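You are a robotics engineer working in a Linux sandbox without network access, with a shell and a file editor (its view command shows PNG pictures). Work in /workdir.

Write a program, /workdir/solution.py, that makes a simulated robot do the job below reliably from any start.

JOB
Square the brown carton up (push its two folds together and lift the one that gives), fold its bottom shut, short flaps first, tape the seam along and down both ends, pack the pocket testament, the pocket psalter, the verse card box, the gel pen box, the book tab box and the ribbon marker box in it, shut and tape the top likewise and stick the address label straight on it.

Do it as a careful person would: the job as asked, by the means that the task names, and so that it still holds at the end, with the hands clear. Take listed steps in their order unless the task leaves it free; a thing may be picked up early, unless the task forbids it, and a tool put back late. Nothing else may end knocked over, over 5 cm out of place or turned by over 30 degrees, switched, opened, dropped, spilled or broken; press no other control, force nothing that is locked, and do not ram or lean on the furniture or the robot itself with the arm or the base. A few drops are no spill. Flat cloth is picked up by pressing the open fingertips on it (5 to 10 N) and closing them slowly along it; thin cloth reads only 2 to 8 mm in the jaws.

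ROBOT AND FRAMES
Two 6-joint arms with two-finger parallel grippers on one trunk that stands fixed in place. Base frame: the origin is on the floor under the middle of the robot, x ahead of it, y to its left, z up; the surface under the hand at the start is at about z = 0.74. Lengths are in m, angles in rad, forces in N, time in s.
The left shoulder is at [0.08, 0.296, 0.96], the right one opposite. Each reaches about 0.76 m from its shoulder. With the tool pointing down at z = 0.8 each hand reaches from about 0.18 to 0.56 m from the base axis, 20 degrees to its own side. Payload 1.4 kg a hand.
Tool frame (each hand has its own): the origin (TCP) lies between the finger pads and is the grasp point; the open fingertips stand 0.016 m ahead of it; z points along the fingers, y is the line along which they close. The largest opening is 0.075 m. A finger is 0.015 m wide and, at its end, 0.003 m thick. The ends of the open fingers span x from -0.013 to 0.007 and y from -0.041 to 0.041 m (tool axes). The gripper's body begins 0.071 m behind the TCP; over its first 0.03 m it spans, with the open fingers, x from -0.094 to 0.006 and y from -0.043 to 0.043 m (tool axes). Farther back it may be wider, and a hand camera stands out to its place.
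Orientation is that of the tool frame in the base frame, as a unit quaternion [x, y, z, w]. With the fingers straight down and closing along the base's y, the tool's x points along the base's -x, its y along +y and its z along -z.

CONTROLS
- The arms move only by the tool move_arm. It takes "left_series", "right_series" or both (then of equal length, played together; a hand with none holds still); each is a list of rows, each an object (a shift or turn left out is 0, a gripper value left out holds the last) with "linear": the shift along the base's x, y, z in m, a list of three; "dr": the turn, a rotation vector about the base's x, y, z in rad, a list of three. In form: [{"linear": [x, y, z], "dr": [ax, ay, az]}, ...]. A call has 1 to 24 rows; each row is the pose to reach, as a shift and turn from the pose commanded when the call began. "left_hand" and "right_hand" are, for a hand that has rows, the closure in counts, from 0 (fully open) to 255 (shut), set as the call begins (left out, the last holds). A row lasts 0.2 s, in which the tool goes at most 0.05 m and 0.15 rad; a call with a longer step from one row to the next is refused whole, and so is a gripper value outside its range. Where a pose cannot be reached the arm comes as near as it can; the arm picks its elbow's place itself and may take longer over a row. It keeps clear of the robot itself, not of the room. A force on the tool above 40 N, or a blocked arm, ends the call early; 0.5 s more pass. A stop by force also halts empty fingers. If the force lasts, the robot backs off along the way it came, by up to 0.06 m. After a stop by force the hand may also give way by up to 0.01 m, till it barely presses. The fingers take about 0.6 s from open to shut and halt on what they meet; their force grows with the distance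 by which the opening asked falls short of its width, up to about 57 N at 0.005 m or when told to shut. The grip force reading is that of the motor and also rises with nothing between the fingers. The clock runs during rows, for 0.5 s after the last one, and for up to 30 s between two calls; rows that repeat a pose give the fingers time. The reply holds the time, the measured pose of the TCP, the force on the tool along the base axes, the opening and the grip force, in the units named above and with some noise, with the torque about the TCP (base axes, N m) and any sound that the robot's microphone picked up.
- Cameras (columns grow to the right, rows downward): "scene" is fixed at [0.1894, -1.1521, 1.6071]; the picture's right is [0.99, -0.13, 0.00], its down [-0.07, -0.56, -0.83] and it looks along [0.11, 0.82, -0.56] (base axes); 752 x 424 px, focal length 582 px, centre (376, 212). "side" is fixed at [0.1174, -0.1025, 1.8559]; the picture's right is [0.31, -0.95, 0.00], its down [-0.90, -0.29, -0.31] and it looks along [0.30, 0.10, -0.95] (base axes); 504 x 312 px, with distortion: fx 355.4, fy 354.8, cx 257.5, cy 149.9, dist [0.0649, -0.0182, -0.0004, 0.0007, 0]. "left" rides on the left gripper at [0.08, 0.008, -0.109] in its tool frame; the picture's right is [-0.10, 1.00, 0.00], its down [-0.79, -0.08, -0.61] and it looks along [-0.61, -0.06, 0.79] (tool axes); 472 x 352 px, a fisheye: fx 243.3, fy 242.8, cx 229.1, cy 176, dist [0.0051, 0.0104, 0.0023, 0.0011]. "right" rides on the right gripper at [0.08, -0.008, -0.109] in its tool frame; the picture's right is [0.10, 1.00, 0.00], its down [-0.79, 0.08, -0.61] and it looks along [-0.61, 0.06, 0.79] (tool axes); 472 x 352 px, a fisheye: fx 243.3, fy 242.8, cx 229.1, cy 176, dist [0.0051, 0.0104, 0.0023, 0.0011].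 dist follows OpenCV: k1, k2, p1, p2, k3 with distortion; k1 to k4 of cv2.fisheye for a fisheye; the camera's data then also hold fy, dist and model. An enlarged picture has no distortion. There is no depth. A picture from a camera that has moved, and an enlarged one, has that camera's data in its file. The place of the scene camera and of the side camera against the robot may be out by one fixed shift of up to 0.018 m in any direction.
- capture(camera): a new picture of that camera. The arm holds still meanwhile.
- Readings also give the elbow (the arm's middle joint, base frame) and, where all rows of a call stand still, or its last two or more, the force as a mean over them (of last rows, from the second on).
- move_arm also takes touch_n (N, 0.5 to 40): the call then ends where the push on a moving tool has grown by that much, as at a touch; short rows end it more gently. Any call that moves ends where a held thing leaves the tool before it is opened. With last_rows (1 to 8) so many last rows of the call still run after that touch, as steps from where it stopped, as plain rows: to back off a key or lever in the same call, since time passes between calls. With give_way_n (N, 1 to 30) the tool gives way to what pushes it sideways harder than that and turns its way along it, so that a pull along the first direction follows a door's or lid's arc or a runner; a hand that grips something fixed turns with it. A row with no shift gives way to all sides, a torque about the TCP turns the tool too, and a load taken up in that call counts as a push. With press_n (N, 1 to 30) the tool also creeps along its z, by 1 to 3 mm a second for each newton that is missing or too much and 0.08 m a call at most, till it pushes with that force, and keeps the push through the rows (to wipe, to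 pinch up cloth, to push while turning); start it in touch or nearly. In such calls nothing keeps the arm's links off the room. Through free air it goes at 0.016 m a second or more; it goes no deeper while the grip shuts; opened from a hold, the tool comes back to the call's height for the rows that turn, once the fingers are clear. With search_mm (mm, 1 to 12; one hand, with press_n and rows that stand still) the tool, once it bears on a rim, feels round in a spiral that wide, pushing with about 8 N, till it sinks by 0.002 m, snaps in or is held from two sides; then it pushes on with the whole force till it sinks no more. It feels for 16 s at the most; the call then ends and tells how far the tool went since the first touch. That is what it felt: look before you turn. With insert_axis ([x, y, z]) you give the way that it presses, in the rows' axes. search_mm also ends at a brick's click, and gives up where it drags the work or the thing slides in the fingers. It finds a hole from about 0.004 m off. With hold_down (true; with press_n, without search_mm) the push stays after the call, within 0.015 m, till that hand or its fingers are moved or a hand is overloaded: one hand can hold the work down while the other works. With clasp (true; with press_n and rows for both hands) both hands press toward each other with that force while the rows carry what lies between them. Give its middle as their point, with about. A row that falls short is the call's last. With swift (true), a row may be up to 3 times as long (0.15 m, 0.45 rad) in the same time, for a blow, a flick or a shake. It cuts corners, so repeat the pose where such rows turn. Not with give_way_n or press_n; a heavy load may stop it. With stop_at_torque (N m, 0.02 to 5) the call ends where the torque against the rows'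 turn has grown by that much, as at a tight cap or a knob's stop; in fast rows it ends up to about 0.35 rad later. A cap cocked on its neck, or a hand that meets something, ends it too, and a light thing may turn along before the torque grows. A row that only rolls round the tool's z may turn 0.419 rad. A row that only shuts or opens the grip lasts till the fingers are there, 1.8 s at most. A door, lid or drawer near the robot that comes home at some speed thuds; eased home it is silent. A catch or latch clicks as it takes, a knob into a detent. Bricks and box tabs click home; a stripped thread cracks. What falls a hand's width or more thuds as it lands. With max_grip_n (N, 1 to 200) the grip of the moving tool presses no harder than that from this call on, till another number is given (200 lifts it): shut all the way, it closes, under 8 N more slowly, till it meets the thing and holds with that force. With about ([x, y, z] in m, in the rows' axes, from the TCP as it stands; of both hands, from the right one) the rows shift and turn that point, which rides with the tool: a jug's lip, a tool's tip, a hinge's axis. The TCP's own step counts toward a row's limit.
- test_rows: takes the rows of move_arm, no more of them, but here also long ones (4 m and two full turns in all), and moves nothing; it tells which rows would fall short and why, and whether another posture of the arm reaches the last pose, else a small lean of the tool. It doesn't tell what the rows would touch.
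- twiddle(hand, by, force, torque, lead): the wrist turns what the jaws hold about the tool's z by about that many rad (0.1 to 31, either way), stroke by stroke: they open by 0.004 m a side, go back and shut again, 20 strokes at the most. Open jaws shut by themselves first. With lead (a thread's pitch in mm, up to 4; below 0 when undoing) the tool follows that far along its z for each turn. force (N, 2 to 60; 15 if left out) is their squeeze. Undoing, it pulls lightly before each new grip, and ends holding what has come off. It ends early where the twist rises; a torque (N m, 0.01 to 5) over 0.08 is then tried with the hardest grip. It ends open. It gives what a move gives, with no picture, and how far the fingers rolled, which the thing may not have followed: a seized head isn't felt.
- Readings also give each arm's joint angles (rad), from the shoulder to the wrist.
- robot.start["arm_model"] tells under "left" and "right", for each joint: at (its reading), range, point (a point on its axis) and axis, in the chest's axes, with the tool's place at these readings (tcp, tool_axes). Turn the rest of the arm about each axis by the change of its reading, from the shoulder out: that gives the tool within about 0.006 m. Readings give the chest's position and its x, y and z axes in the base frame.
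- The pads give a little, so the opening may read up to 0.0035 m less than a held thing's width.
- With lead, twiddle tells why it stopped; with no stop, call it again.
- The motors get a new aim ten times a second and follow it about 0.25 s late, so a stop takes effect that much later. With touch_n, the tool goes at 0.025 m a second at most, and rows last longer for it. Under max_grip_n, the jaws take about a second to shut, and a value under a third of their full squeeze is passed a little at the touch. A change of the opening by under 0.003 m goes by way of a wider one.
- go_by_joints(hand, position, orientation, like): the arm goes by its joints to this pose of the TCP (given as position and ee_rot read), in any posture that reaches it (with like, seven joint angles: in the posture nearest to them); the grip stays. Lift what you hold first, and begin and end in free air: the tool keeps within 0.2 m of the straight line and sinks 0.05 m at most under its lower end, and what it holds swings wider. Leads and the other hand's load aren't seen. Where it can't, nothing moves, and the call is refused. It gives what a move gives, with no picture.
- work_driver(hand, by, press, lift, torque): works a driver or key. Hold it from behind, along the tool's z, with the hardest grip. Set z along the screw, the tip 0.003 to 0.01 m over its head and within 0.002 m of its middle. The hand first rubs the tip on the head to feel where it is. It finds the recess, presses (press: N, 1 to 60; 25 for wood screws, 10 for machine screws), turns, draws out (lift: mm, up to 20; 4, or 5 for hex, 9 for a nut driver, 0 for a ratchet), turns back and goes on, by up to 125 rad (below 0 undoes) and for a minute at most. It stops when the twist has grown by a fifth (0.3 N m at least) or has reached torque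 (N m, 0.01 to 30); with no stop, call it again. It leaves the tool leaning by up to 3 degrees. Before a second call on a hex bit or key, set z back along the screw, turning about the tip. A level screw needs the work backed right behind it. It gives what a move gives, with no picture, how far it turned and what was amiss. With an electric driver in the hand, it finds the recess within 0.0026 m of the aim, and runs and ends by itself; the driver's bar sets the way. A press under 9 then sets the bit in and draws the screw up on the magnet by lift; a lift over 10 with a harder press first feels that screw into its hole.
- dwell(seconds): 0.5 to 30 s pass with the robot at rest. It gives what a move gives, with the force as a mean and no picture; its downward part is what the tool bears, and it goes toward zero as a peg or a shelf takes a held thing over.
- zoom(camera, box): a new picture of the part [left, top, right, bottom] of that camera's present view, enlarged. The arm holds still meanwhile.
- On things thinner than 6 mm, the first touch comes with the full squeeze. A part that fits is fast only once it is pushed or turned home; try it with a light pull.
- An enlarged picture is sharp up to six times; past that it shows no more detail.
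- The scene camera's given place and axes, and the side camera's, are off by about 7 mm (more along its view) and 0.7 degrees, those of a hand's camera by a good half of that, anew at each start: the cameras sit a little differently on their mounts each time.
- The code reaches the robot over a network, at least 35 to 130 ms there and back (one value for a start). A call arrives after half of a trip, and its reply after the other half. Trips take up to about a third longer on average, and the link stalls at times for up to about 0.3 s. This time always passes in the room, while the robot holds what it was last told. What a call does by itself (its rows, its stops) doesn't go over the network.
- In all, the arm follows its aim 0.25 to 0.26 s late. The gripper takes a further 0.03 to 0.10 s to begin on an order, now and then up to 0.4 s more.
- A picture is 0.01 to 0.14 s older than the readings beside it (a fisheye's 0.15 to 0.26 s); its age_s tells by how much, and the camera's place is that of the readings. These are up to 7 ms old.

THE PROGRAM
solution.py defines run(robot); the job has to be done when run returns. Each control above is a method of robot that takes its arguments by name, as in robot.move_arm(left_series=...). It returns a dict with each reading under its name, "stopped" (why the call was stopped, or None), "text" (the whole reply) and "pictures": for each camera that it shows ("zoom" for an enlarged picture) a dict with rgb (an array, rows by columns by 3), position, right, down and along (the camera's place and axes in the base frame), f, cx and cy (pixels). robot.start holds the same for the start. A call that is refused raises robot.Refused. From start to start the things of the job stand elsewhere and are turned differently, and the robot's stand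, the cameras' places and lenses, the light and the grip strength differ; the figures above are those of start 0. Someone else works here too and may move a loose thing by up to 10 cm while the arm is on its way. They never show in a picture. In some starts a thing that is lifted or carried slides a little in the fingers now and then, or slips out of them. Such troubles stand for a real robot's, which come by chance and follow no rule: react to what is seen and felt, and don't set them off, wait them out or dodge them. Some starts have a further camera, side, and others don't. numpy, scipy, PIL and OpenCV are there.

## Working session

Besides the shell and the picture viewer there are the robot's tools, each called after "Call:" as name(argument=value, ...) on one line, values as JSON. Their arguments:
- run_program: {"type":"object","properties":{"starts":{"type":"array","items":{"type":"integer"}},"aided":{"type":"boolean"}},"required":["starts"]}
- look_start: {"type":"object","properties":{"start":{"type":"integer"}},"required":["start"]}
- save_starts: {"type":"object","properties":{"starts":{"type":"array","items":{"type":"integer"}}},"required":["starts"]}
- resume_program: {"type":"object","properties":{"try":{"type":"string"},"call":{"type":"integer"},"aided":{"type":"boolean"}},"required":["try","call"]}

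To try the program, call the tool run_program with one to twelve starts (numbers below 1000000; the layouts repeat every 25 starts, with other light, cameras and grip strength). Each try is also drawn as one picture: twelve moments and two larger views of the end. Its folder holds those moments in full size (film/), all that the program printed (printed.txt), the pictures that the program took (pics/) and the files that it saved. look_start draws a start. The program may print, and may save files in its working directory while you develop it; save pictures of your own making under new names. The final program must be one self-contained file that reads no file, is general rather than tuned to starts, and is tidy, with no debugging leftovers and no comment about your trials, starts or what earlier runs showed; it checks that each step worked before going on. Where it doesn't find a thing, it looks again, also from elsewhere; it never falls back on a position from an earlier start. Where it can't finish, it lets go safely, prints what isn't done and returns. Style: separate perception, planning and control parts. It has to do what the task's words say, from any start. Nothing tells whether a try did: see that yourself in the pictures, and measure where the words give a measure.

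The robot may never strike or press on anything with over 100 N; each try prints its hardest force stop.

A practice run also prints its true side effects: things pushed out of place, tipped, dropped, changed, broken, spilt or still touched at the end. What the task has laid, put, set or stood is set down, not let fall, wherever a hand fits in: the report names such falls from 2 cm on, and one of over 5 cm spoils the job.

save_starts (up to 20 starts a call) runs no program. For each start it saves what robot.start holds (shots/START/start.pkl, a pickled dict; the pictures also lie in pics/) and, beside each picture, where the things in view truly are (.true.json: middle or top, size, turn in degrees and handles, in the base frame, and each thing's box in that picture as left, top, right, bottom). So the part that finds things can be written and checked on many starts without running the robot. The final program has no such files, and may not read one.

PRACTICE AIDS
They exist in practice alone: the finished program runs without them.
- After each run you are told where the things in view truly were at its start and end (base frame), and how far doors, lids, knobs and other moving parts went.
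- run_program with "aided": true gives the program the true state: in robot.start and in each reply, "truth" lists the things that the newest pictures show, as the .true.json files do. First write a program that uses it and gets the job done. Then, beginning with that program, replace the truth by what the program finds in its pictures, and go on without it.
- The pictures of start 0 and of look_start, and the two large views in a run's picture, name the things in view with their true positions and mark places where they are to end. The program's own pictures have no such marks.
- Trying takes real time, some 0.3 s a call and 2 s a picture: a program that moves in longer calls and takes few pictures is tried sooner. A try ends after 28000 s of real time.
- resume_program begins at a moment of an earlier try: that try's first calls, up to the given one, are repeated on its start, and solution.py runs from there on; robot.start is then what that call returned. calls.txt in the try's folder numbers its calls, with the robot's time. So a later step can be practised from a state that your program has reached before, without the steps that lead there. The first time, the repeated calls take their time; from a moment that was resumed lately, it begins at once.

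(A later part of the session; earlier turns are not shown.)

```bash
cd /workdir; ls -R runs/003_start0; cat runs/003_start0/printed.txt | cut -c1-400; cat runs/003_start0/calls.txt; ls
```

```text
runs/003_start0:
c_right.png
calls.txt
film
film.png
pics
printed.txt
solution.py
z_carton.png
z_gun.png
z_items.png
z_label.png
z_right.png
z_sheet.png
z_sheet2.png

runs/003_start0/film:
00_0s.png
01_0s.png
02_0s.png
03_0s.png
04_0s.png
05_0s.png
06_3s.png
07_3s.png
08_3s.png
09_3s.png
10_3s.png
11_3s.png

runs/003_start0/pics:
000_left.json
000_left.png
000_right.json
000_right.png
000_scene.json
000_scene.png
000_side.json
000_side.png
001_zoom.json
001_zoom.png
002_zoom.json
002_zoom.png
003_zoom.json
003_zoom.png
004_zoom.json
004_zoom.png
005_zoom.json
005_zoom.png
006_zoom.json
006_zoom.png
008_right.json
008_right.png
009_zoom.json
009_zoom.png
['Refused', 'start']
{'name': 'brown carton', 'centre': [0.335, 0.068, 0.742], 'size': [0.22, 0.101, 0.004], 'yaw': -89.0, 'tilt': 0, 'foot_top_z': [0.74, 0.743]}
{'name': 'pocket testament', 'centre': [0.429, 0.295, 0.752], 'size': [0.056, 0.088, 0.024], 'yaw': -42.0, 'tilt': 0, 'foot_top_z': [0.74, 0.764]}
{'name': 'brown carton inside', 'top': [0.291, 0.067, 0.818], 'size': [0.208, 0.138], 'yaw': -89.0}
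{'name': 'pocket psalter', 'centre': [0.28, 0.268, 0.749], 'size': [0.054, 0.084, 0.018], 'yaw': -76.0, 'tilt': 0, 'foot_top_z': [0.74, 0.758]}
{'name': 'verse card box', 'centre': [0.634, 0.263, 0.752], 'size': [0.052, 0.088, 0.024], 'yaw': 147.0, 'tilt': 0, 'foot_top_z': [0.74, 0.764]}
{'name': 'gel pen box', 'centre': [0.544, 0.258, 0.751], 'size': [0.044, 0.145, 0.022], 'yaw': 179.0, 'tilt': 0, 'foot_top_z': [0.74, 0.762]}
{'name': 'book tab box', 'centre': [0.257, 0.363, 0.75], 'size': [0.04, 0.07, 0.02], 'yaw': -42.0, 'tilt': 0, 'foot_top_z': [0.74, 0.76]}
{'name': 'ribbon marker box', 'centre': [0.612, 0.388, 0.75], 'size': [0.036, 0.1, 0.02], 'yaw': -90.0, 'tilt': 0, 'foot_top_z': [0.74, 0.76]}
{'name': 'address label', 'centre': [0.327, -0.439, 0.815], 'size': [0.062, 0.1, 0.0], 'yaw': -94.0, 'tilt': 0, 'foot_top_z': [0.814, 0.816]}
{'name': 'brown carton back bottom flap', 'centre': [0.249, -0.083, 0.751], 'handles': [[0.22, -0.119, 0.751]], 'moves': 'turns', 'axis': [0.02, -1.0, 0.0], 'pivot': [0.287, -0.082, 0.751], 'now': 0.0, 'shut_open': [90.0, 0.0]}
{'name': 'brown carton back wall', 'centre': [0.338, -0.082, 0.751], 'moves': 'turns', 'axis': [-1.0, -0.02, 0.0], 'pivot': [0.34, -0.192, 0.749], 'now': 178.0, 'shut_open': [90.0, 0.0]}
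{'name': 'brown carton right bottom flap', 'centre': [0.254, -0.118, 0.744], 'handles': [[0.224, -0.095, 0.744]], 'moves': 'turns', 'axis': [-0.02, 1.0, -0.03], 'pivot': [0.292, -0.118, 0.744], 'now': -0.0, 'shut_open': [90.0, 0.0]}
{'name': 'brown carton front bottom flap', 'centre': [0.247, 0.067, 0.742], 'handles': [[0.216, 0.102, 0.742]], 'moves': 'turns', 'axis': [-0.02, 1.0, 0.0], 'pivot': [0.285, 0.067, 0.742], 'now': 0.0, 'shut_open': [90.0, 0.0]}
{'name': 'brown carton right wall', 'centre': [0.339, -0.117, 0.744], 'moves': 'turns', 'axis': [-1.0, -0.02, 0.0], 'pivot': [0.337, -0.042, 0.743], 'now': 2.0, 'shut_open': [90.0, 0.0]}
{'name': 'brown carton left bottom flap', 'centre': [0.25, 0.102, 0.748], 'handles': [[0.221, 0.077, 0.749]], 'moves': 'turns', 'axis': [0.02, -1.0, 0.03], 'pivot': [0.288, 0.103, 0.748], 'now': 0.0, 'shut_open': [90.0, 0.0]}
{'name': 'brown carton left wall', 'centre': [0.335, 0.103, 0.748], 'moves': 'turns', 'axis': [-1.0, -0.02, 0.0], 'pivot': [0.336, 0.028, 0.749], 'now': 2.0, 'shut_open': [90.0, 0.0]}
z_sheet (424, 752, 3) {'position': array([ 0.1894, -1.1521,  1.6071]), 'right': array([ 0.9916, -0.1296,  0.    ]), 'down': array([-0.0727, -0.5564, -0.8277]), 'along': array([ 0.1073,  0.8208, -0.5611]), 'f': 1234.8, 'cx': 49.5, 'cy': 269.2, 'age_s': 0.103}
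z_sheet2 (313, 504, 3) {'position': array([ 0.1174, -0.1025,  1.8559]), 'right': array([ 0.3068, -0.9518,  0.    ]), 'down': array([-0.9047, -0.2916, -0.3107]), 'along': array([ 0.2958,  0.0953, -0.9505]), 'f': 801.4, 'cx': 146.3, 'cy': 323.4, 'age_s': 0.055}
z_gun (424, 752, 3) {'position': array([ 0.1894, -1.1521,  1.6071]), 'right': array([ 0.9916, -0.1296,  0.    ]), 'down': array([-0.0727, -0.5564, -0.8277]), 'along': array([ 0.1073,  0.8208, -0.5611]), 'f': 2576.6, 'cx': 203.5, 'cy': -110.9, 'age_s': 0.087}
z_label (424, 752, 3) {'position': array([ 0.1894, -1.1521,  1.6071]), 'right': array([ 0.9916, -0.1296,  0.    ]), 'down': array([-0.0727, -0.5564, -0.8277]), 'along': array([ 0.1073,  0.8208, -0.5611]), 'f': 2599.6, 'cx': 224.3, 'cy': -415.1, 'age_s': 0.085}
z_carton (424, 752, 3) {'position': array([ 0.1894, -1.1521,  1.6071]), 'right': array([ 0.9916, -0.1296,  0.    ]), 'down': array([-0.0727, -0.5564, -0.8277]), 'along': array([ 0.1073,  0.8208, -0.5611]), 'f': 2147.5, 'cx': 342.8, 'cy': 118.0, 'age_s': 0.072}
3.69 times; it has an f, cx and cy of its own
z_items (424, 752, 3) {'position': array([ 0.1894, -1.1521,  1.6071]), 'right': array([ 0.9916, -0.1296,  0.    ]), 'down': array([-0.0727, -0.5564, -0.8277]), 'along': array([ 0.1073,  0.8208, -0.5611]), 'f': 2305.3, 'cx': 300.8, 'cy': 407.9, 'age_s': 0.079}
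time: 2.8
left_position: [0.3114, 0.2423, 0.9835]
left_ee_rot: [0.003, 1.0, -0.004, 0.002]
left_ft_force: [0.3, -0.1, 0.8]
left_ft_torque: [0.04, 0.01, -0.01]
left_gripper_width: 0.0749
left_finger_force: 0.0
left_joint angles: [0.19, 0.105, 0.0, 1.7, 1.332, 1.564, 0.185]
left_elbow: [0.1062, 0.2891, 1.2222]
right_position: [0.2706, -0.2337, 0.9801]
right_ee_rot: [0.0, 1.0, -0.002, 0.0]
right_ft_force: [-0.4, 0.1, -0.9]
right_ft_torque: [-0.04, 0.02, -0.06]
right_gripper_width: 0.0747
right_finger_force: 0.1
right_joint angles: [0.257, -0.033, 0.0, 1.859, 1.318, 1.574, 0.257]
right_elbow: [0.0737, -0.298, 1.2274]
right joints allow a turn about the tool's z of: [1.92, -2.443]
chest position: [0.0001, -0.0001, 0.9599]
chest axes: [[1.0, 0.0, 0.0], [0.0, 1.0, 0.0], [0.0, 0.0, 1.0]]
dict_keys(['stopped', 'text', 'time', 'left_position', 'left_ee_rot', 'left_ft_force', 'left_ft_torque', 'left_gripper_width', 'left_finger_force', 'left_joint angles', 'left_elbow', 'right_position', 'right_ee_rot', 'right_ft_force', 'right_ft_torque', 'right_gripper_width', 'right_finger_force', 'right_joint angles', 'right_elbow', "right joints allow a turn about the tool's z of", 'chest positi
{'name': 'brown carton', 'centre': [0.335, 0.068, 0.742], 'size': [0.22, 0.101, 0.004], 'yaw': -89.0, 'tilt': 0, 'foot_top_z': [0.74, 0.743]}
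{'name': 'pocket testament', 'centre': [0.429, 0.295, 0.752], 'size': [0.056, 0.088, 0.024], 'yaw': -42.0, 'tilt': 0, 'foot_top_z': [0.74, 0.764]}
{'name': 'brown carton inside', 'top': [0.291, 0.067, 0.818], 'size': [0.208, 0.138], 'yaw': -89.0}
{'name': 'pocket psalter', 'centre': [0.28, 0.268, 0.749], 'size': [0.054, 0.084, 0.018], 'yaw': -76.0, 'tilt': 0, 'foot_top_z': [0.74, 0.758]}
{'name': 'verse card box', 'centre': [0.634, 0.263, 0.752], 'size': [0.052, 0.088, 0.024], 'yaw': 147.0, 'tilt': 0, 'foot_top_z': [0.74, 0.764]}
{'name': 'gel pen box', 'centre': [0.544, 0.258, 0.751], 'size': [0.044, 0.145, 0.022], 'yaw': 179.0, 'tilt': 0, 'foot_top_z': [0.74, 0.762]}
{'name': 'book tab box', 'centre': [0.257, 0.363, 0.75], 'size': [0.04, 0.07, 0.02], 'yaw': -42.0, 'tilt': 0, 'foot_top_z': [0.74, 0.76]}
{'name': 'ribbon marker box', 'centre': [0.612, 0.388, 0.75], 'size': [0.036, 0.1, 0.02], 'yaw': -90.0, 'tilt': 0, 'foot_top_z': [0.74, 0.76]}
{'name': 'address label', 'centre': [0.327, -0.439, 0.815], 'size': [0.062, 0.1, 0.0], 'yaw': -94.0, 'tilt': 0, 'foot_top_z': [0.814, 0.816]}
{'name': 'red tape gun', 'centre': [0.394, -0.258, 0.769], 'size': [0.307, 0.125, 0.058], 'yaw': 4.0, 'tilt': 0, 'foot_top_z': [0.74, 0.798], 'handles': [[0.302, -0.282, 0.769]]}
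{'name': 'brown carton right bottom flap', 'centre': [0.254, -0.118, 0.744], 'handles': [[0.224, -0.095, 0.744]], 'moves': 'turns', 'axis': [-0.02, 1.0, -0.03], 'pivot': [0.292, -0.118, 0.744], 'now': -0.0, 'shut_open': [90.0, 0.0]}
{'name': 'brown carton right wall', 'centre': [0.339, -0.117, 0.744], 'moves': 'turns', 'axis': [-1.0, -0.02, 0.0], 'pivot': [0.337, -0.042, 0.743], 'now': 2.0, 'shut_open': [90.0, 0.0]}
{'name': 'brown carton left wall', 'centre': [0.335, 0.103, 0.748], 'moves': 'turns', 'axis': [-1.0, -0.02, 0.0], 'pivot': [0.336, 0.028, 0.749], 'now': 2.0, 'shut_open': [90.0, 0.0]}
{'name': 'brown carton back bottom flap', 'centre': [0.249, -0.083, 0.751], 'handles': [[0.22, -0.119, 0.751]], 'moves': 'turns', 'axis': [0.02, -1.0, 0.0], 'pivot': [0.287, -0.082, 0.751], 'now': 0.0, 'shut_open': [90.0, 0.0]}
{'name': 'brown carton left bottom flap', 'centre': [0.25, 0.102, 0.748], 'handles': [[0.221, 0.077, 0.749]], 'moves': 'turns', 'axis': [0.02, -1.0, 0.03], 'pivot': [0.288, 0.103, 0.748], 'now': 0.0, 'shut_open': [90.0, 0.0]}
{'name': 'brown carton back wall', 'centre': [0.338, -0.082, 0.751], 'moves': 'turns', 'axis': [-1.0, -0.02, 0.0], 'pivot': [0.34, -0.192, 0.749], 'now': 178.0, 'shut_open': [90.0, 0.0]}
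c_right (352, 472, 3) {'position': array([ 0.1906, -0.2409,  1.0896]), 'right': array([-0.0978,  0.9952, -0.0021]), 'down': array([0.7878, 0.0787, 0.6109]), 'along': array([ 0.6081,  0.058 , -0.7917]), 'f': 243.3, 'cx': 229.1, 'cy': 176.0, 'fy': 242.8, 'dist': array([0.0051, 0.0104, 0.0023, 0.0011]), 'model': 'fisheye', 'age_s': 0.195}
{'name': 'brown carton', 'centre': [0.335, 0.068, 0.742], 'size': [0.22, 0.101, 0.004], 'yaw': -89.0, 'tilt': 0, 'foot_top_z': [0.74, 0.743]}
{'name': 'pocket testament', 'centre': [0.429, 0.295, 0.752], 'size': [0.056, 0.088, 0.024], 'yaw': -42.0, 'tilt': 0, 'foot_top_z': [0.74, 0.764]}
{'name': 'brown carton inside', 'top': [0.291, 0.067, 0.818], 'size': [0.208, 0.138], 'yaw': -89.0}
{'name': 'pocket psalter', 'centre': [0.28, 0.268, 0.749], 'size': [0.054, 0.084, 0.018], 'yaw': -76.0, 'tilt': 0, 'foot_top_z': [0.74, 0.758]}
{'name': 'verse card box', 'centre': [0.634, 0.263, 0.752], 'size': [0.052, 0.088, 0.024], 'yaw': 147.0, 'tilt': 0, 'foot_top_z': [0.74, 0.764]}
{'name': 'gel pen box', 'centre': [0.544, 0.258, 0.751], 'size': [0.044, 0.145, 0.022], 'yaw': 179.0, 'tilt': 0, 'foot_top_z': [0.74, 0.762]}
{'name': 'book tab box', 'centre': [0.257, 0.363, 0.75], 'size': [0.04, 0.07, 0.02], 'yaw': -42.0, 'tilt': 0, 'foot_top_z': [0.74, 0.76]}
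{'name': 'ribbon marker box', 'centre': [0.612, 0.388, 0.75], 'size': [0.036, 0.1, 0.02], 'yaw': -90.0, 'tilt': 0, 'foot_top_z': [0.74, 0.76]}
{'name': 'address label', 'centre': [0.327, -0.439, 0.815], 'size': [0.062, 0.1, 0.0], 'yaw': -94.0, 'tilt': 0, 'foot_top_z': [0.814, 0.816]}
{'name': 'red tape gun', 'centre': [0.394, -0.258, 0.769], 'size': [0.307, 0.125, 0.058], 'yaw': 4.0, 'tilt': 0, 'foot_top_z': [0.74, 0.798], 'handles': [[0.302, -0.282, 0.769]]}
{'name': 'brown carton right bottom flap', 'centre': [0.254, -0.118, 0.744], 'handles': [[0.224, -0.095, 0.744]], 'moves': 'turns', 'axis': [-0.02, 1.0, -0.03], 'pivot': [0.292, -0.118, 0.744], 'now': -0.0, 'shut_open': [90.0, 0.0]}
{'name': 'brown carton right wall', 'centre': [0.339, -0.117, 0.744], 'moves': 'turns', 'axis': [-1.0, -0.02, 0.0], 'pivot': [0.337, -0.042, 0.743], 'now': 2.0, 'shut_open': [90.0, 0.0]}
{'name': 'brown carton left wall', 'centre': [0.335, 0.103, 0.748], 'moves': 'turns', 'axis': [-1.0, -0.02, 0.0], 'pivot': [0.336, 0.028, 0.749], 'now': 2.0, 'shut_open': [90.0, 0.0]}
{'name': 'brown carton back bottom flap', 'centre': [0.249, -0.083, 0.751], 'handles': [[0.22, -0.119, 0.751]], 'moves': 'turns', 'axis': [0.02, -1.0, 0.0], 'pivot': [0.287, -0.082, 0.751], 'now': 0.0, 'shut_open': [90.0, 0.0]}
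{'name': 'brown carton left bottom flap', 'centre': [0.25, 0.102, 0.748], 'handles': [[0.221, 0.077, 0.749]], 'moves': 'turns', 'axis': [0.02, -1.0, 0.03], 'pivot': [0.288, 0.103, 0.748], 'now': 0.0, 'shut_open': [90.0, 0.0]}
{'name': 'brown carton back wall', 'centre': [0.338, -0.082, 0.751], 'moves': 'turns', 'axis': [-1.0, -0.02, 0.0], 'pivot': [0.34, -0.192, 0.749], 'now': 178.0, 'shut_open': [90.0, 0.0]}
z_right (472, 472, 3) {'position': array([ 0.1906, -0.2409,  1.0896]), 'right': array([-0.0977,  0.9952, -0.0022]), 'down': array([0.7878, 0.0786, 0.611 ]), 'along': array([ 0.6082,  0.0579, -0.7917]), 'f': 223.7, 'cx': 233.9, 'cy': 309.9, 'age_s': 0.193}
1 0.1 s zoom
2 0.2 s zoom
3 0.3 s zoom
4 0.5 s zoom
5 0.6 s zoom
6 0.7 s zoom
7 2.8 s move_arm
8 2.9 s capture
9 3.0 s zoom
pics
runs
shots
solution.py
start0
tools
view
```

View /workdir/runs/003_start0/film.png

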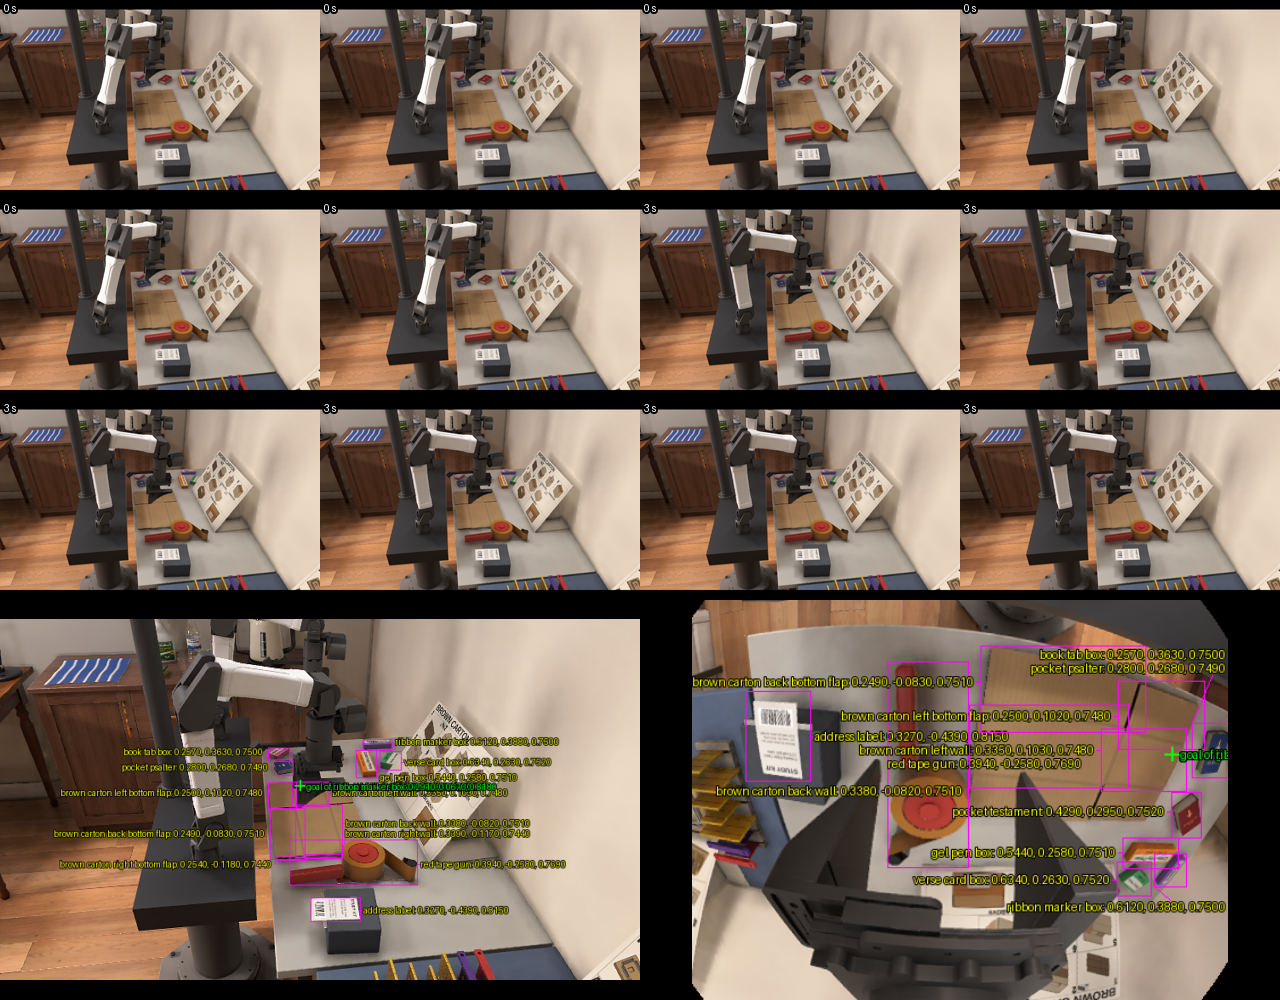

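```bash
cd /workdir; cat > tools/mont.py <<'E'
import sys,cv2,numpy as np
# mont.py out cols width files...
out,cols,w=sys.argv[1],int(sys.argv[2]),int(sys.argv[3])
ims=[]
for f in sys.argv[4:]:
    im=cv2.imread(f); 
    if im is None: print('missing',f); continue
    im=cv2.resize(im,(w,int(im.shape[0]*w/im.shape[1])),interpolation=cv2.INTER_AREA if w<im.shape[1] else cv2.INTER_CUBIC)
    lab='/'.join(f.split('/')[-2:])[:-4] if len(set(g.rsplit('/',1)[0] for g in sys.argv[4:]))>1 else f.split('/')[-1][:-4]
    cv2.putText(im,lab,(3,12),0,0.42,(0,0,0),3);cv2.putText(im,lab,(3,12),0,0.42,(0,255,255),1)
    ims.append(im)
rows=[]
for i in range(0,len(ims),cols):
    r=ims[i:i+cols]; h=max(a.shape[0] for a in r)
    row=np.zeros((h,w*cols,3),np.uint8)
    for j,a in enumerate(r): row[:a.shape[0],j*w:(j+1)*w]=a
    rows.append(row)
cv2.imwrite('/workdir/view/'+out+'.png',np.vstack(rows))
E
cd runs/003_start0; python3 ../../tools/mont.py a 2 752 z_sheet.png z_sheet2.png z_gun.png z_label.png z_carton.png z_items.png
```

```text
(no output)
```

View /workdir/view/a.png

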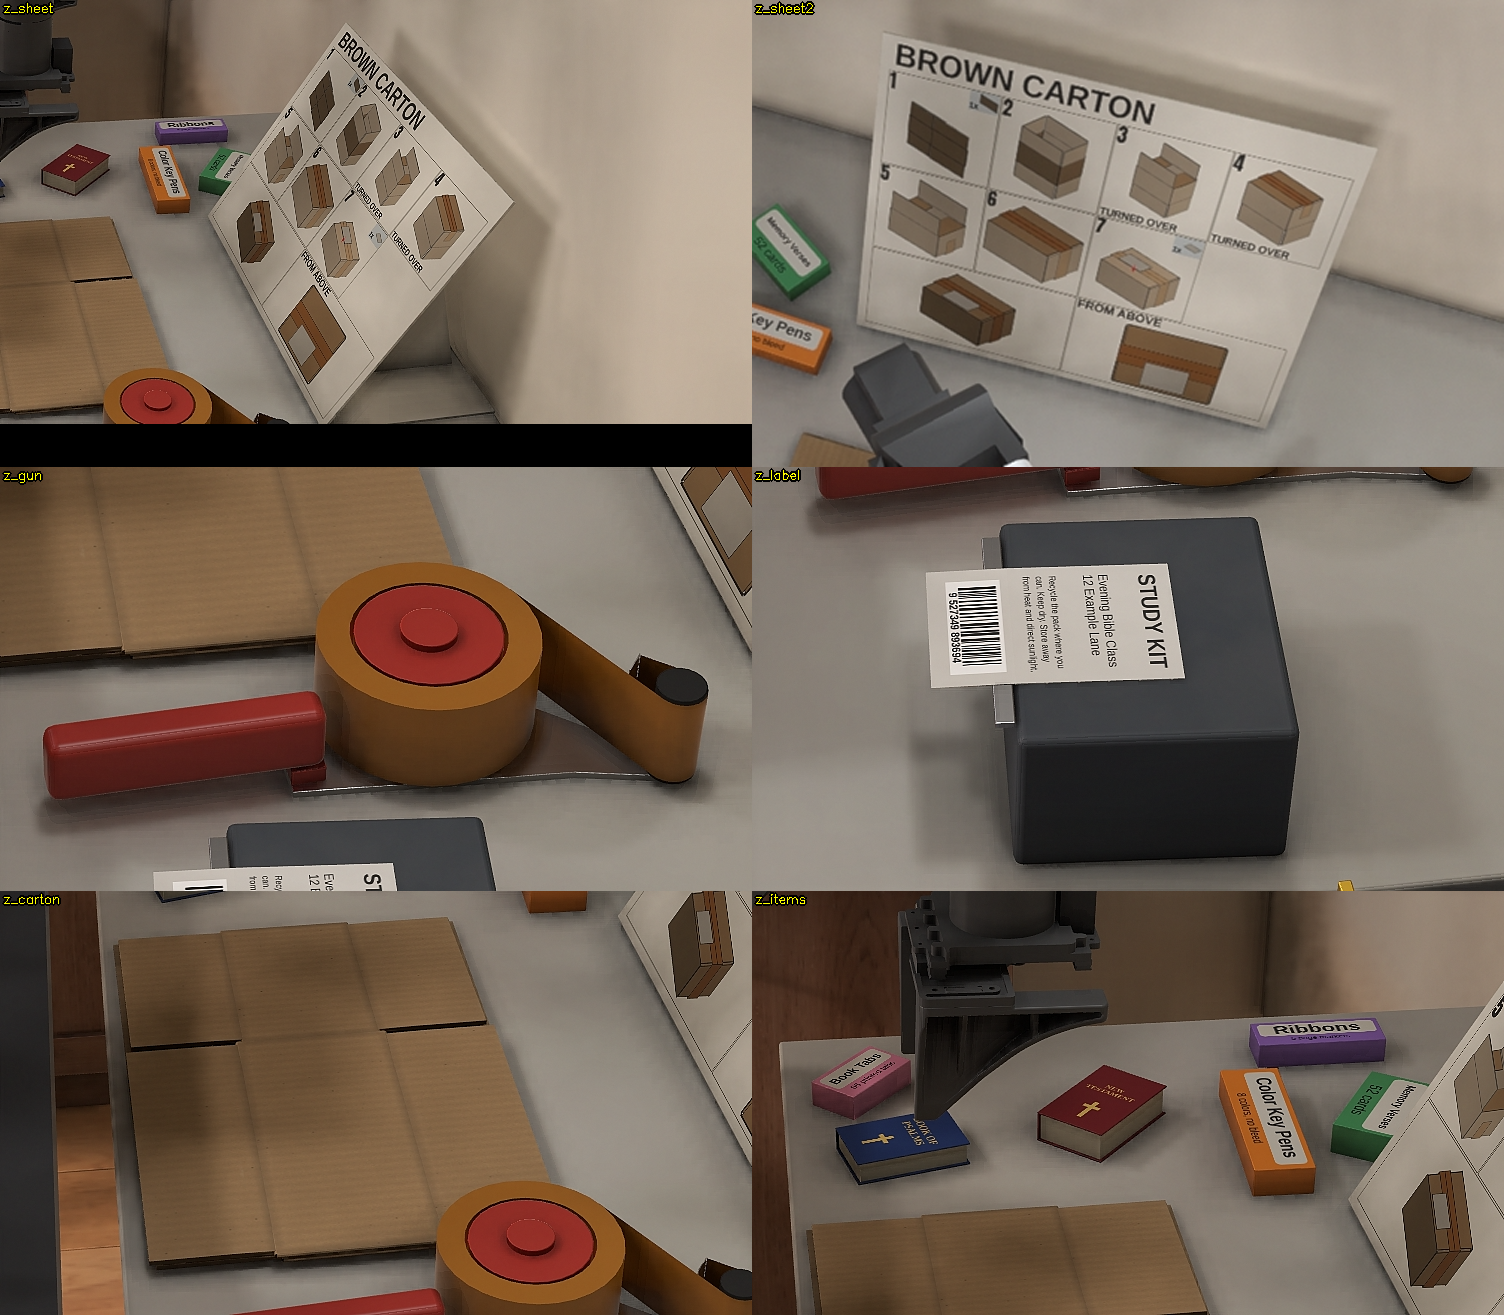

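```bash
cd /workdir; cat > solution.py <<'E'
import cv2, numpy as np
def save(n,r,k='zoom'):
    p=r['pictures'][k]
    cv2.imwrite(n+'.png',p['rgb'][:,:,::-1])
def run(robot):
    r=robot.move_arm(right_series=[{'linear':[-0.005*i,0.01*i,0]} for i in range(1,8)])
    print(r['text'],r['pictures'].keys())
    save('s1',robot.zoom(camera='side',box=[225,20,309,72]))
    save('s2',robot.zoom(camera='side',box=[295,35,379,87]))
    save('s3',robot.zoom(camera='side',box=[235,60,319,112]))
    save('s4',robot.zoom(camera='side',box=[280,90,364,142]))
    save('g1',robot.zoom(camera='side',box=[290,130,400,250]))
    save('g2',robot.zoom(camera='side',box=[310,135,394,187]))
    save('g3',robot.zoom(camera='scene',box=[400,250,525,320]))
    save('s5',robot.zoom(camera='scene',box=[440,200,565,270]))
E
```

```text
(no output)
```

Call:
run_program(starts=[0], aided=true)

```text
start 0: the program ran to its end; ended at 3 s after 9 calls; force stops 0; side effects: none; picture: runs/004_start0/film.png
truly, at the start (base frame, m): brown carton middle [0.335, 0.068, 0.742], turned -89.0 degrees; pocket testament middle [0.429, 0.295, 0.752], turned -42.0 degrees; brown carton inside top [0.291, 0.067, 0.818], turned -89.0 degrees; pocket psalter middle [0.28, 0.268, 0.749], turned -76.0 degrees; verse card box middle [0.634, 0.263, 0.752], turned 147.0 degrees; gel pen box middle [0.544, 0.258, 0.751], turned 179.0 degrees; book tab box middle [0.257, 0.363, 0.75], turned -42.0 degrees; ribbon marker box middle [0.612, 0.388, 0.75], turned -90.0 degrees; address label middle [0.327, -0.439, 0.815], turned -94.0 degrees; brown carton back bottom flap middle [0.249, -0.083, 0.751], turned to 0.0 degrees (shut 90.0, open 0.0); brown carton back wall middle [0.338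, -0.082, 0.751], turned to 178.0 degrees (shut 90.0, open 0.0); brown carton right bottom flap middle [0.254, -0.118, 0.744], turned to -0.0 degrees (shut 90.0, open 0.0); brown carton front bottom flap middle [0.247, 0.067, 0.742], turned to 0.0 degrees (shut 90.0, open 0.0); brown carton right wall middle [0.339, -0.117, 0.744], turned to 2.0 degrees (shut 90.0, open 0.0); brown carton left bottom flap middle [0.25, 0.102, 0.748], turned to 0.0 degrees (shut 90.0, open 0.0); brown carton left wall middle [0.335, 0.103, 0.748], turned to 2.0 degrees (shut 90.0, open 0.0)
truly, at the end (base frame, m): brown carton middle [0.335, 0.068, 0.742], turned -89.0 degrees; pocket testament middle [0.429, 0.295, 0.752], turned -42.0 degrees; brown carton inside top [0.291, 0.067, 0.818], turned -89.0 degrees; pocket psalter middle [0.28, 0.268, 0.749], turned -76.0 degrees; verse card box middle [0.634, 0.263, 0.752], turned 147.0 degrees; gel pen box middle [0.544, 0.258, 0.751], turned 179.0 degrees; book tab box middle [0.257, 0.363, 0.75], turned -42.0 degrees; ribbon marker box middle [0.612, 0.388, 0.75], turned -90.0 degrees; address label middle [0.327, -0.439, 0.815], turned -94.0 degrees; brown carton front bottom flap middle [0.247, 0.067, 0.742], turned to 0.0 degrees (shut 90.0, open 0.0); brown carton left bottom flap middle [0.25, 0.102, 0.748], turned to 0.0 degrees (shut 90.0, open 0.0); brown carton left wall middle [0.335, 0.103, 0.748], turned to 2.0 degrees (shut 90.0, open 0.0); brown carton back bottom flap middle [0.249, -0.083, 0.751], turned to 0.0 degrees (shut 90.0, open 0.0); brown carton back wall middle [0.338, -0.082, 0.751], turned to 178.0 degrees (shut 90.0, open 0.0); brown carton right bottom flap middle [0.254, -0.118, 0.744], turned to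 -0.0 degrees (shut 90.0, open 0.0); brown carton left top flap middle [0.42, 0.105, 0.748], turned to 0.0 degrees (shut 90.0, open 0.0)
truly, parts that move: brown carton back bottom flap turns from 90 (shut) to 0 (open) degrees: 0 at the start, 0 to 0 on the way, 0 at the end; brown carton back wall turns from 90 (shut) to 0 (open) degrees: 178 at the start, 178 to 178 on the way, 178 at the end; brown carton right bottom flap turns from 90 (shut) to 0 (open) degrees: -0 at the start, -0 to -0 on the way, -0 at the end; brown carton front bottom flap turns from 90 (shut) to 0 (open) degrees: 0 at the start, 0 to 0 on the way, 0 at the end; brown carton right wall turns from 90 (shut) to 0 (open) degrees: 2 at the start, 2 to 2 on the way, 2 at the end; brown carton left bottom flap turns from 90 (shut) to 0 (open) degrees: 0 at the start, 0 to 0 on the way, 0 at the end; brown carton left wall turns from 90 (shut) to 0 (open) degrees: 2 at the start, 2 to 2 on the way, 2 at the end; brown carton left top flap turns from 90 (shut) to 0 (open) degrees: 0 at the start, 0 to 0 on the way, 0 at the end
time: 2.0
left_position: [0.3114, 0.2423, 0.9835]
left_ee_rot: [0.003, 1.0, -0.004, 0.002]
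left_ft_force: [0.4, -0.1, 0.8]
left_ft_torque: [0.03, -0.01, -0.01]
left_gripper_width: 0.0749
left_finger_force: 0.0
left_joint angles: [0.19, 0.105, 0.0, 1.7, 1.332, 1.564, 0.185]
left_elbow: [0.1062, 0.2891, 1.2222]
right_position: [0.2364, 0.048, 0.9811]
right_ee_rot: [-0.004, 1.0, 0.004, 0.001]
right_ft_force: [-3.6, -7.3, -2.9]
right_ft_torque: [0.05, 0.02, 0.06]
right_gripper_width: 0.0747
right_finger_force: 0.1
right_joint angles: [1.005, 0.564, 0.0, 1.096, 1.475, 1.567, 0.997]
right_elbow: [0.1487, -0.165, 1.1864]
right joints allow a turn about the tool's z of: [1.047, -0.698]
chest position: [0.0001, -0.0001, 0.9599]
chest axes: [[1.0, 0.0, 0.0], [0.0, 1.0, 0.0], [0.0, 0.0, 1.0]] dict_keys([])
```

```bash
cd /workdir/runs/004_start0; python3 ../../tools/mont.py a 2 752 s1.png s2.png s3.png s4.png g1.png g2.png g3.png s5.png
```

```text
(no output)
```

View /workdir/view/a.png

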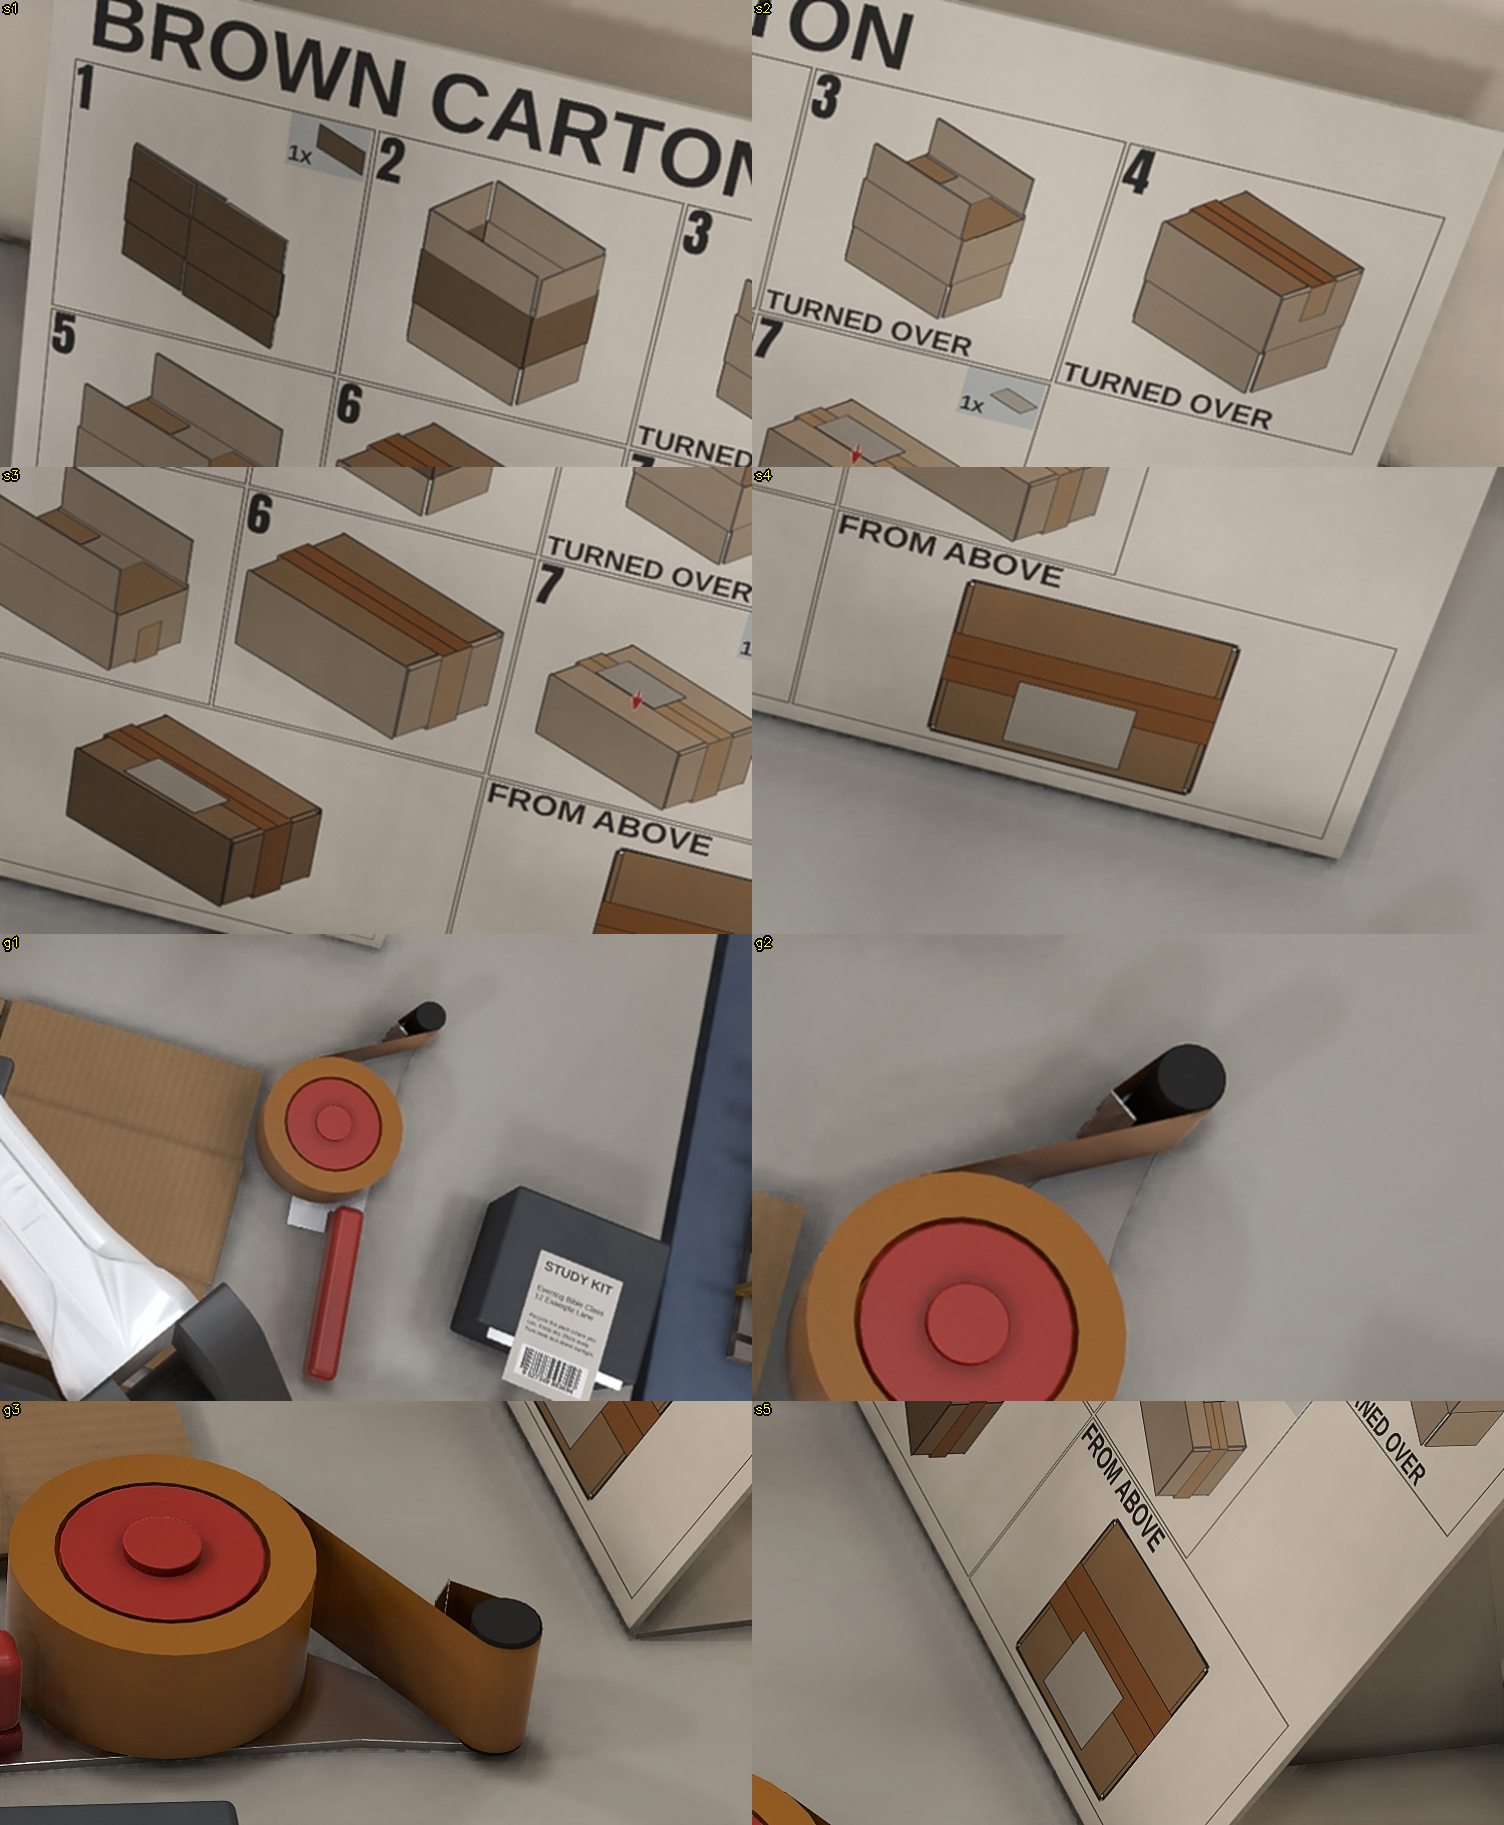

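```bash
cd /workdir; python3 -c "
import pickle,numpy as np
np.set_printoptions(precision=3,suppress=True,linewidth=200)
for s in range(25):
    S=pickle.load(open(f'shots/{s}/start.pkl','rb'));P=S['pictures']
    print(s,P['scene']['position'],P['scene']['along'],P['scene']['f'],P['side']['position'],P['left']['f'],P['left']['rgb'].shape,S['left_position'],S['right_position'],S['chest position'][2])
"; python3 - <<'E'
import cv2,numpy as np
ims=[cv2.resize(cv2.imread(f'/workdir/shots/{s}/pics/000_scene.png')[:,180:700],(390,318),interpolation=cv2.INTER_AREA) for s in range(1,21)]
cv2.imwrite('/workdir/view/a.png',np.vstack([np.hstack(ims[i:i+4]) for i in range(0,20,4)]))
E
```

```text
0 [ 0.189 -1.152  1.607] [ 0.107  0.821 -0.561] 582.5 [ 0.117 -0.102  1.856] 243.3 (352, 472, 3) [0.3114, 0.2423, 0.9835] [0.2726, -0.0214, 0.9813] 0.9599
1 [0.61  0.879 1.825] [-0.156 -0.595 -0.788] 582.5 [ 0.099 -0.737  1.365] 243.3 (352, 472, 3) [0.2666, 0.2918, 0.955] [0.2733, 0.0157, 0.9795] 0.9601
2 [0.754 0.633 1.518] [-0.324 -0.525 -0.787] 451.1 [ 0.05  -0.669  1.519] 243.3 (352, 472, 3) [0.2853, 0.2763, 1.0049] [0.2728, -0.0257, 0.9557] 0.9601
3 [ 0.157 -0.783  1.508] [ 0.124  0.661 -0.74 ] 388.8 [-0.073 -0.107  2.118] 243.3 (352, 472, 3) [0.2924, 0.1617, 0.9766] [0.3131, -0.1162, 0.9562] 0.9601
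4 [ 0.563 -0.649  1.563] [-0.177  0.627 -0.759] 447.6 [-0.091 -0.877  1.723] 243.3 (352, 472, 3) [0.287, 0.2732, 0.9555] [0.2744, -0.0168, 0.9557] 0.9599
5 [-0.151 -1.106  1.532] [ 0.35   0.786 -0.51 ] 582.5 [ 0.599 -0.727  1.597] 243.3 (352, 472, 3) [0.348, 0.2749, 0.9557] [0.2725, -0.0315, 0.9558] 0.96
6 [ 0.579 -0.822  1.89 ] [-0.123  0.57  -0.813] 560.9 [-0.09  -0.859  1.774] 243.3 (352, 472, 3) [0.3158, 0.2384, 0.9554] [0.2706, -0.0347, 0.9559] 0.9602
7 [ 0.149 -0.685  1.603] [ 0.285  0.579 -0.764] 418.5 [0.691 0.545 1.601] 243.3 (352, 472, 3) [0.3195, 0.2349, 0.9554] [0.2708, -0.0454, 0.9556] 0.96
8 [ 0.562 -0.794  1.527] [-0.18   0.656 -0.733] 435.2 [-0.191 -1.226  2.106] 243.3 (352, 472, 3) [0.3661, 0.2469, 0.9559] [0.2679, -0.0571, 0.9556] 0.9598
9 [0.006 0.801 1.911] [ 0.303 -0.515 -0.802] 582.5 [0.657 0.758 1.488] 243.3 (352, 472, 3) [0.3039, 0.5514, 0.9562] [0.3101, -0.1245, 0.9947] 0.96
10 [ 0.042 -0.889  1.385] [ 0.298  0.792 -0.533] 521.1 [0.053 0.707 1.398] 243.3 (352, 472, 3) [0.3331, 0.2131, 0.9922] [0.268, -0.0579, 0.9556] 0.96
11 [0.097 0.557 1.688] [ 0.33  -0.332 -0.884] 411.0 [0.741 0.599 1.688] 243.3 (352, 472, 3) [0.2231, 0.6089, 0.9566] [0.2734, 0.0201, 0.9558] 0.96
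12 [ 0.668 -0.554  1.634] [-0.233  0.536 -0.812] 450.9 [ 0.136 -0.805  1.903] 243.3 (352, 472, 3) [0.3563, 0.3293, 0.956] [0.2739, -0.0004, 0.956] 0.9598
13 [0.053 0.831 1.436] [ 0.335 -0.685 -0.646] 578.8 [-0.185 -0.999  1.624] 243.3 (352, 472, 3) [0.247, 0.3055, 0.9558] [0.2726, 0.0311, 0.9559] 0.9601
14 [0.653 0.628 1.56 ] [-0.35  -0.464 -0.814] 436.0 [0.046 0.862 1.206] 243.3 (352, 472, 3) [0.2767, 0.2831, 1.0138] [0.272, 0.024, 0.9787] 0.9602
15 [ 0.093 -0.727  1.373] [ 0.209  0.778 -0.593] 442.5 [0.61  0.791 1.371] 243.3 (352, 472, 3) [0.2615, 0.2968, 0.9557] [0.2706, 0.0471, 0.9561] 0.96
16 [ 0.158 -0.692  1.656] [ 0.231  0.579 -0.782] 404.7 [0.538 0.694 1.469] 243.3 (352, 472, 3) [0.3266, 0.2209, 0.9938] [0.3239, -0.0808, 0.9561] 0.96
17 [ 0.558 -0.711  1.543] [-0.176  0.69  -0.703] 455.8 [ 0.076 -0.004  1.866] 243.3 (352, 472, 3) [0.3199, 0.3618, 0.9552] [0.2731, 0.0057, 0.9564] 0.9599
18 [ 0.006 -1.192  1.595] [ 0.35   0.765 -0.54 ] 582.5 [ 0.697 -0.723  1.666] 243.3 (352, 472, 3) [0.356, 0.1723, 0.956] [0.3132, -0.1196, 0.9558] 0.9599
19 [0.603 0.732 1.446] [-0.207 -0.664 -0.718] 491.1 [-0.01  -0.683  1.448] 243.3 (352, 472, 3) [0.325, 0.2248, 0.9557] [0.272, -0.0255, 0.9561] 0.9598
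20 [-0.009 -0.788  1.429] [ 0.383  0.691 -0.614] 460.6 [ 0.571 -0.836  1.508] 243.3 (352, 472, 3) [0.3546, 0.1764, 0.9556] [0.2678, -0.059, 0.9839] 0.9601
21 [0.675 0.811 1.913] [-0.147 -0.517 -0.843] 566.8 [-0.064  0.753  1.284] 243.3 (352, 472, 3) [0.2583, 0.3001, 1.0234] [0.2725, -0.0113, 0.9558] 0.96
22 [ 0.102 -0.717  1.56 ] [ 0.393  0.585 -0.71 ] 430.5 [0.624 0.571 1.558] 243.3 (352, 472, 3) [0.2889, 0.1699, 1.0108] [0.3216, -0.087, 0.9562] 0.96
23 [-0.223 -1.089  1.54 ] [ 0.398  0.74  -0.542] 582.5 [0.655 0.359 1.597] 243.3 (352, 472, 3) [0.3525, 0.1779, 0.956] [0.3089, -0.1265, 0.9559] 0.9601
24 [-0.19  -1.119  1.545] [ 0.368  0.776 -0.512] 582.5 [0.057 0.722 1.42 ] 243.3 (352, 472, 3) [0.3315, 0.2137, 0.9558] [0.2689, -0.0458, 0.9558] 0.9601
```

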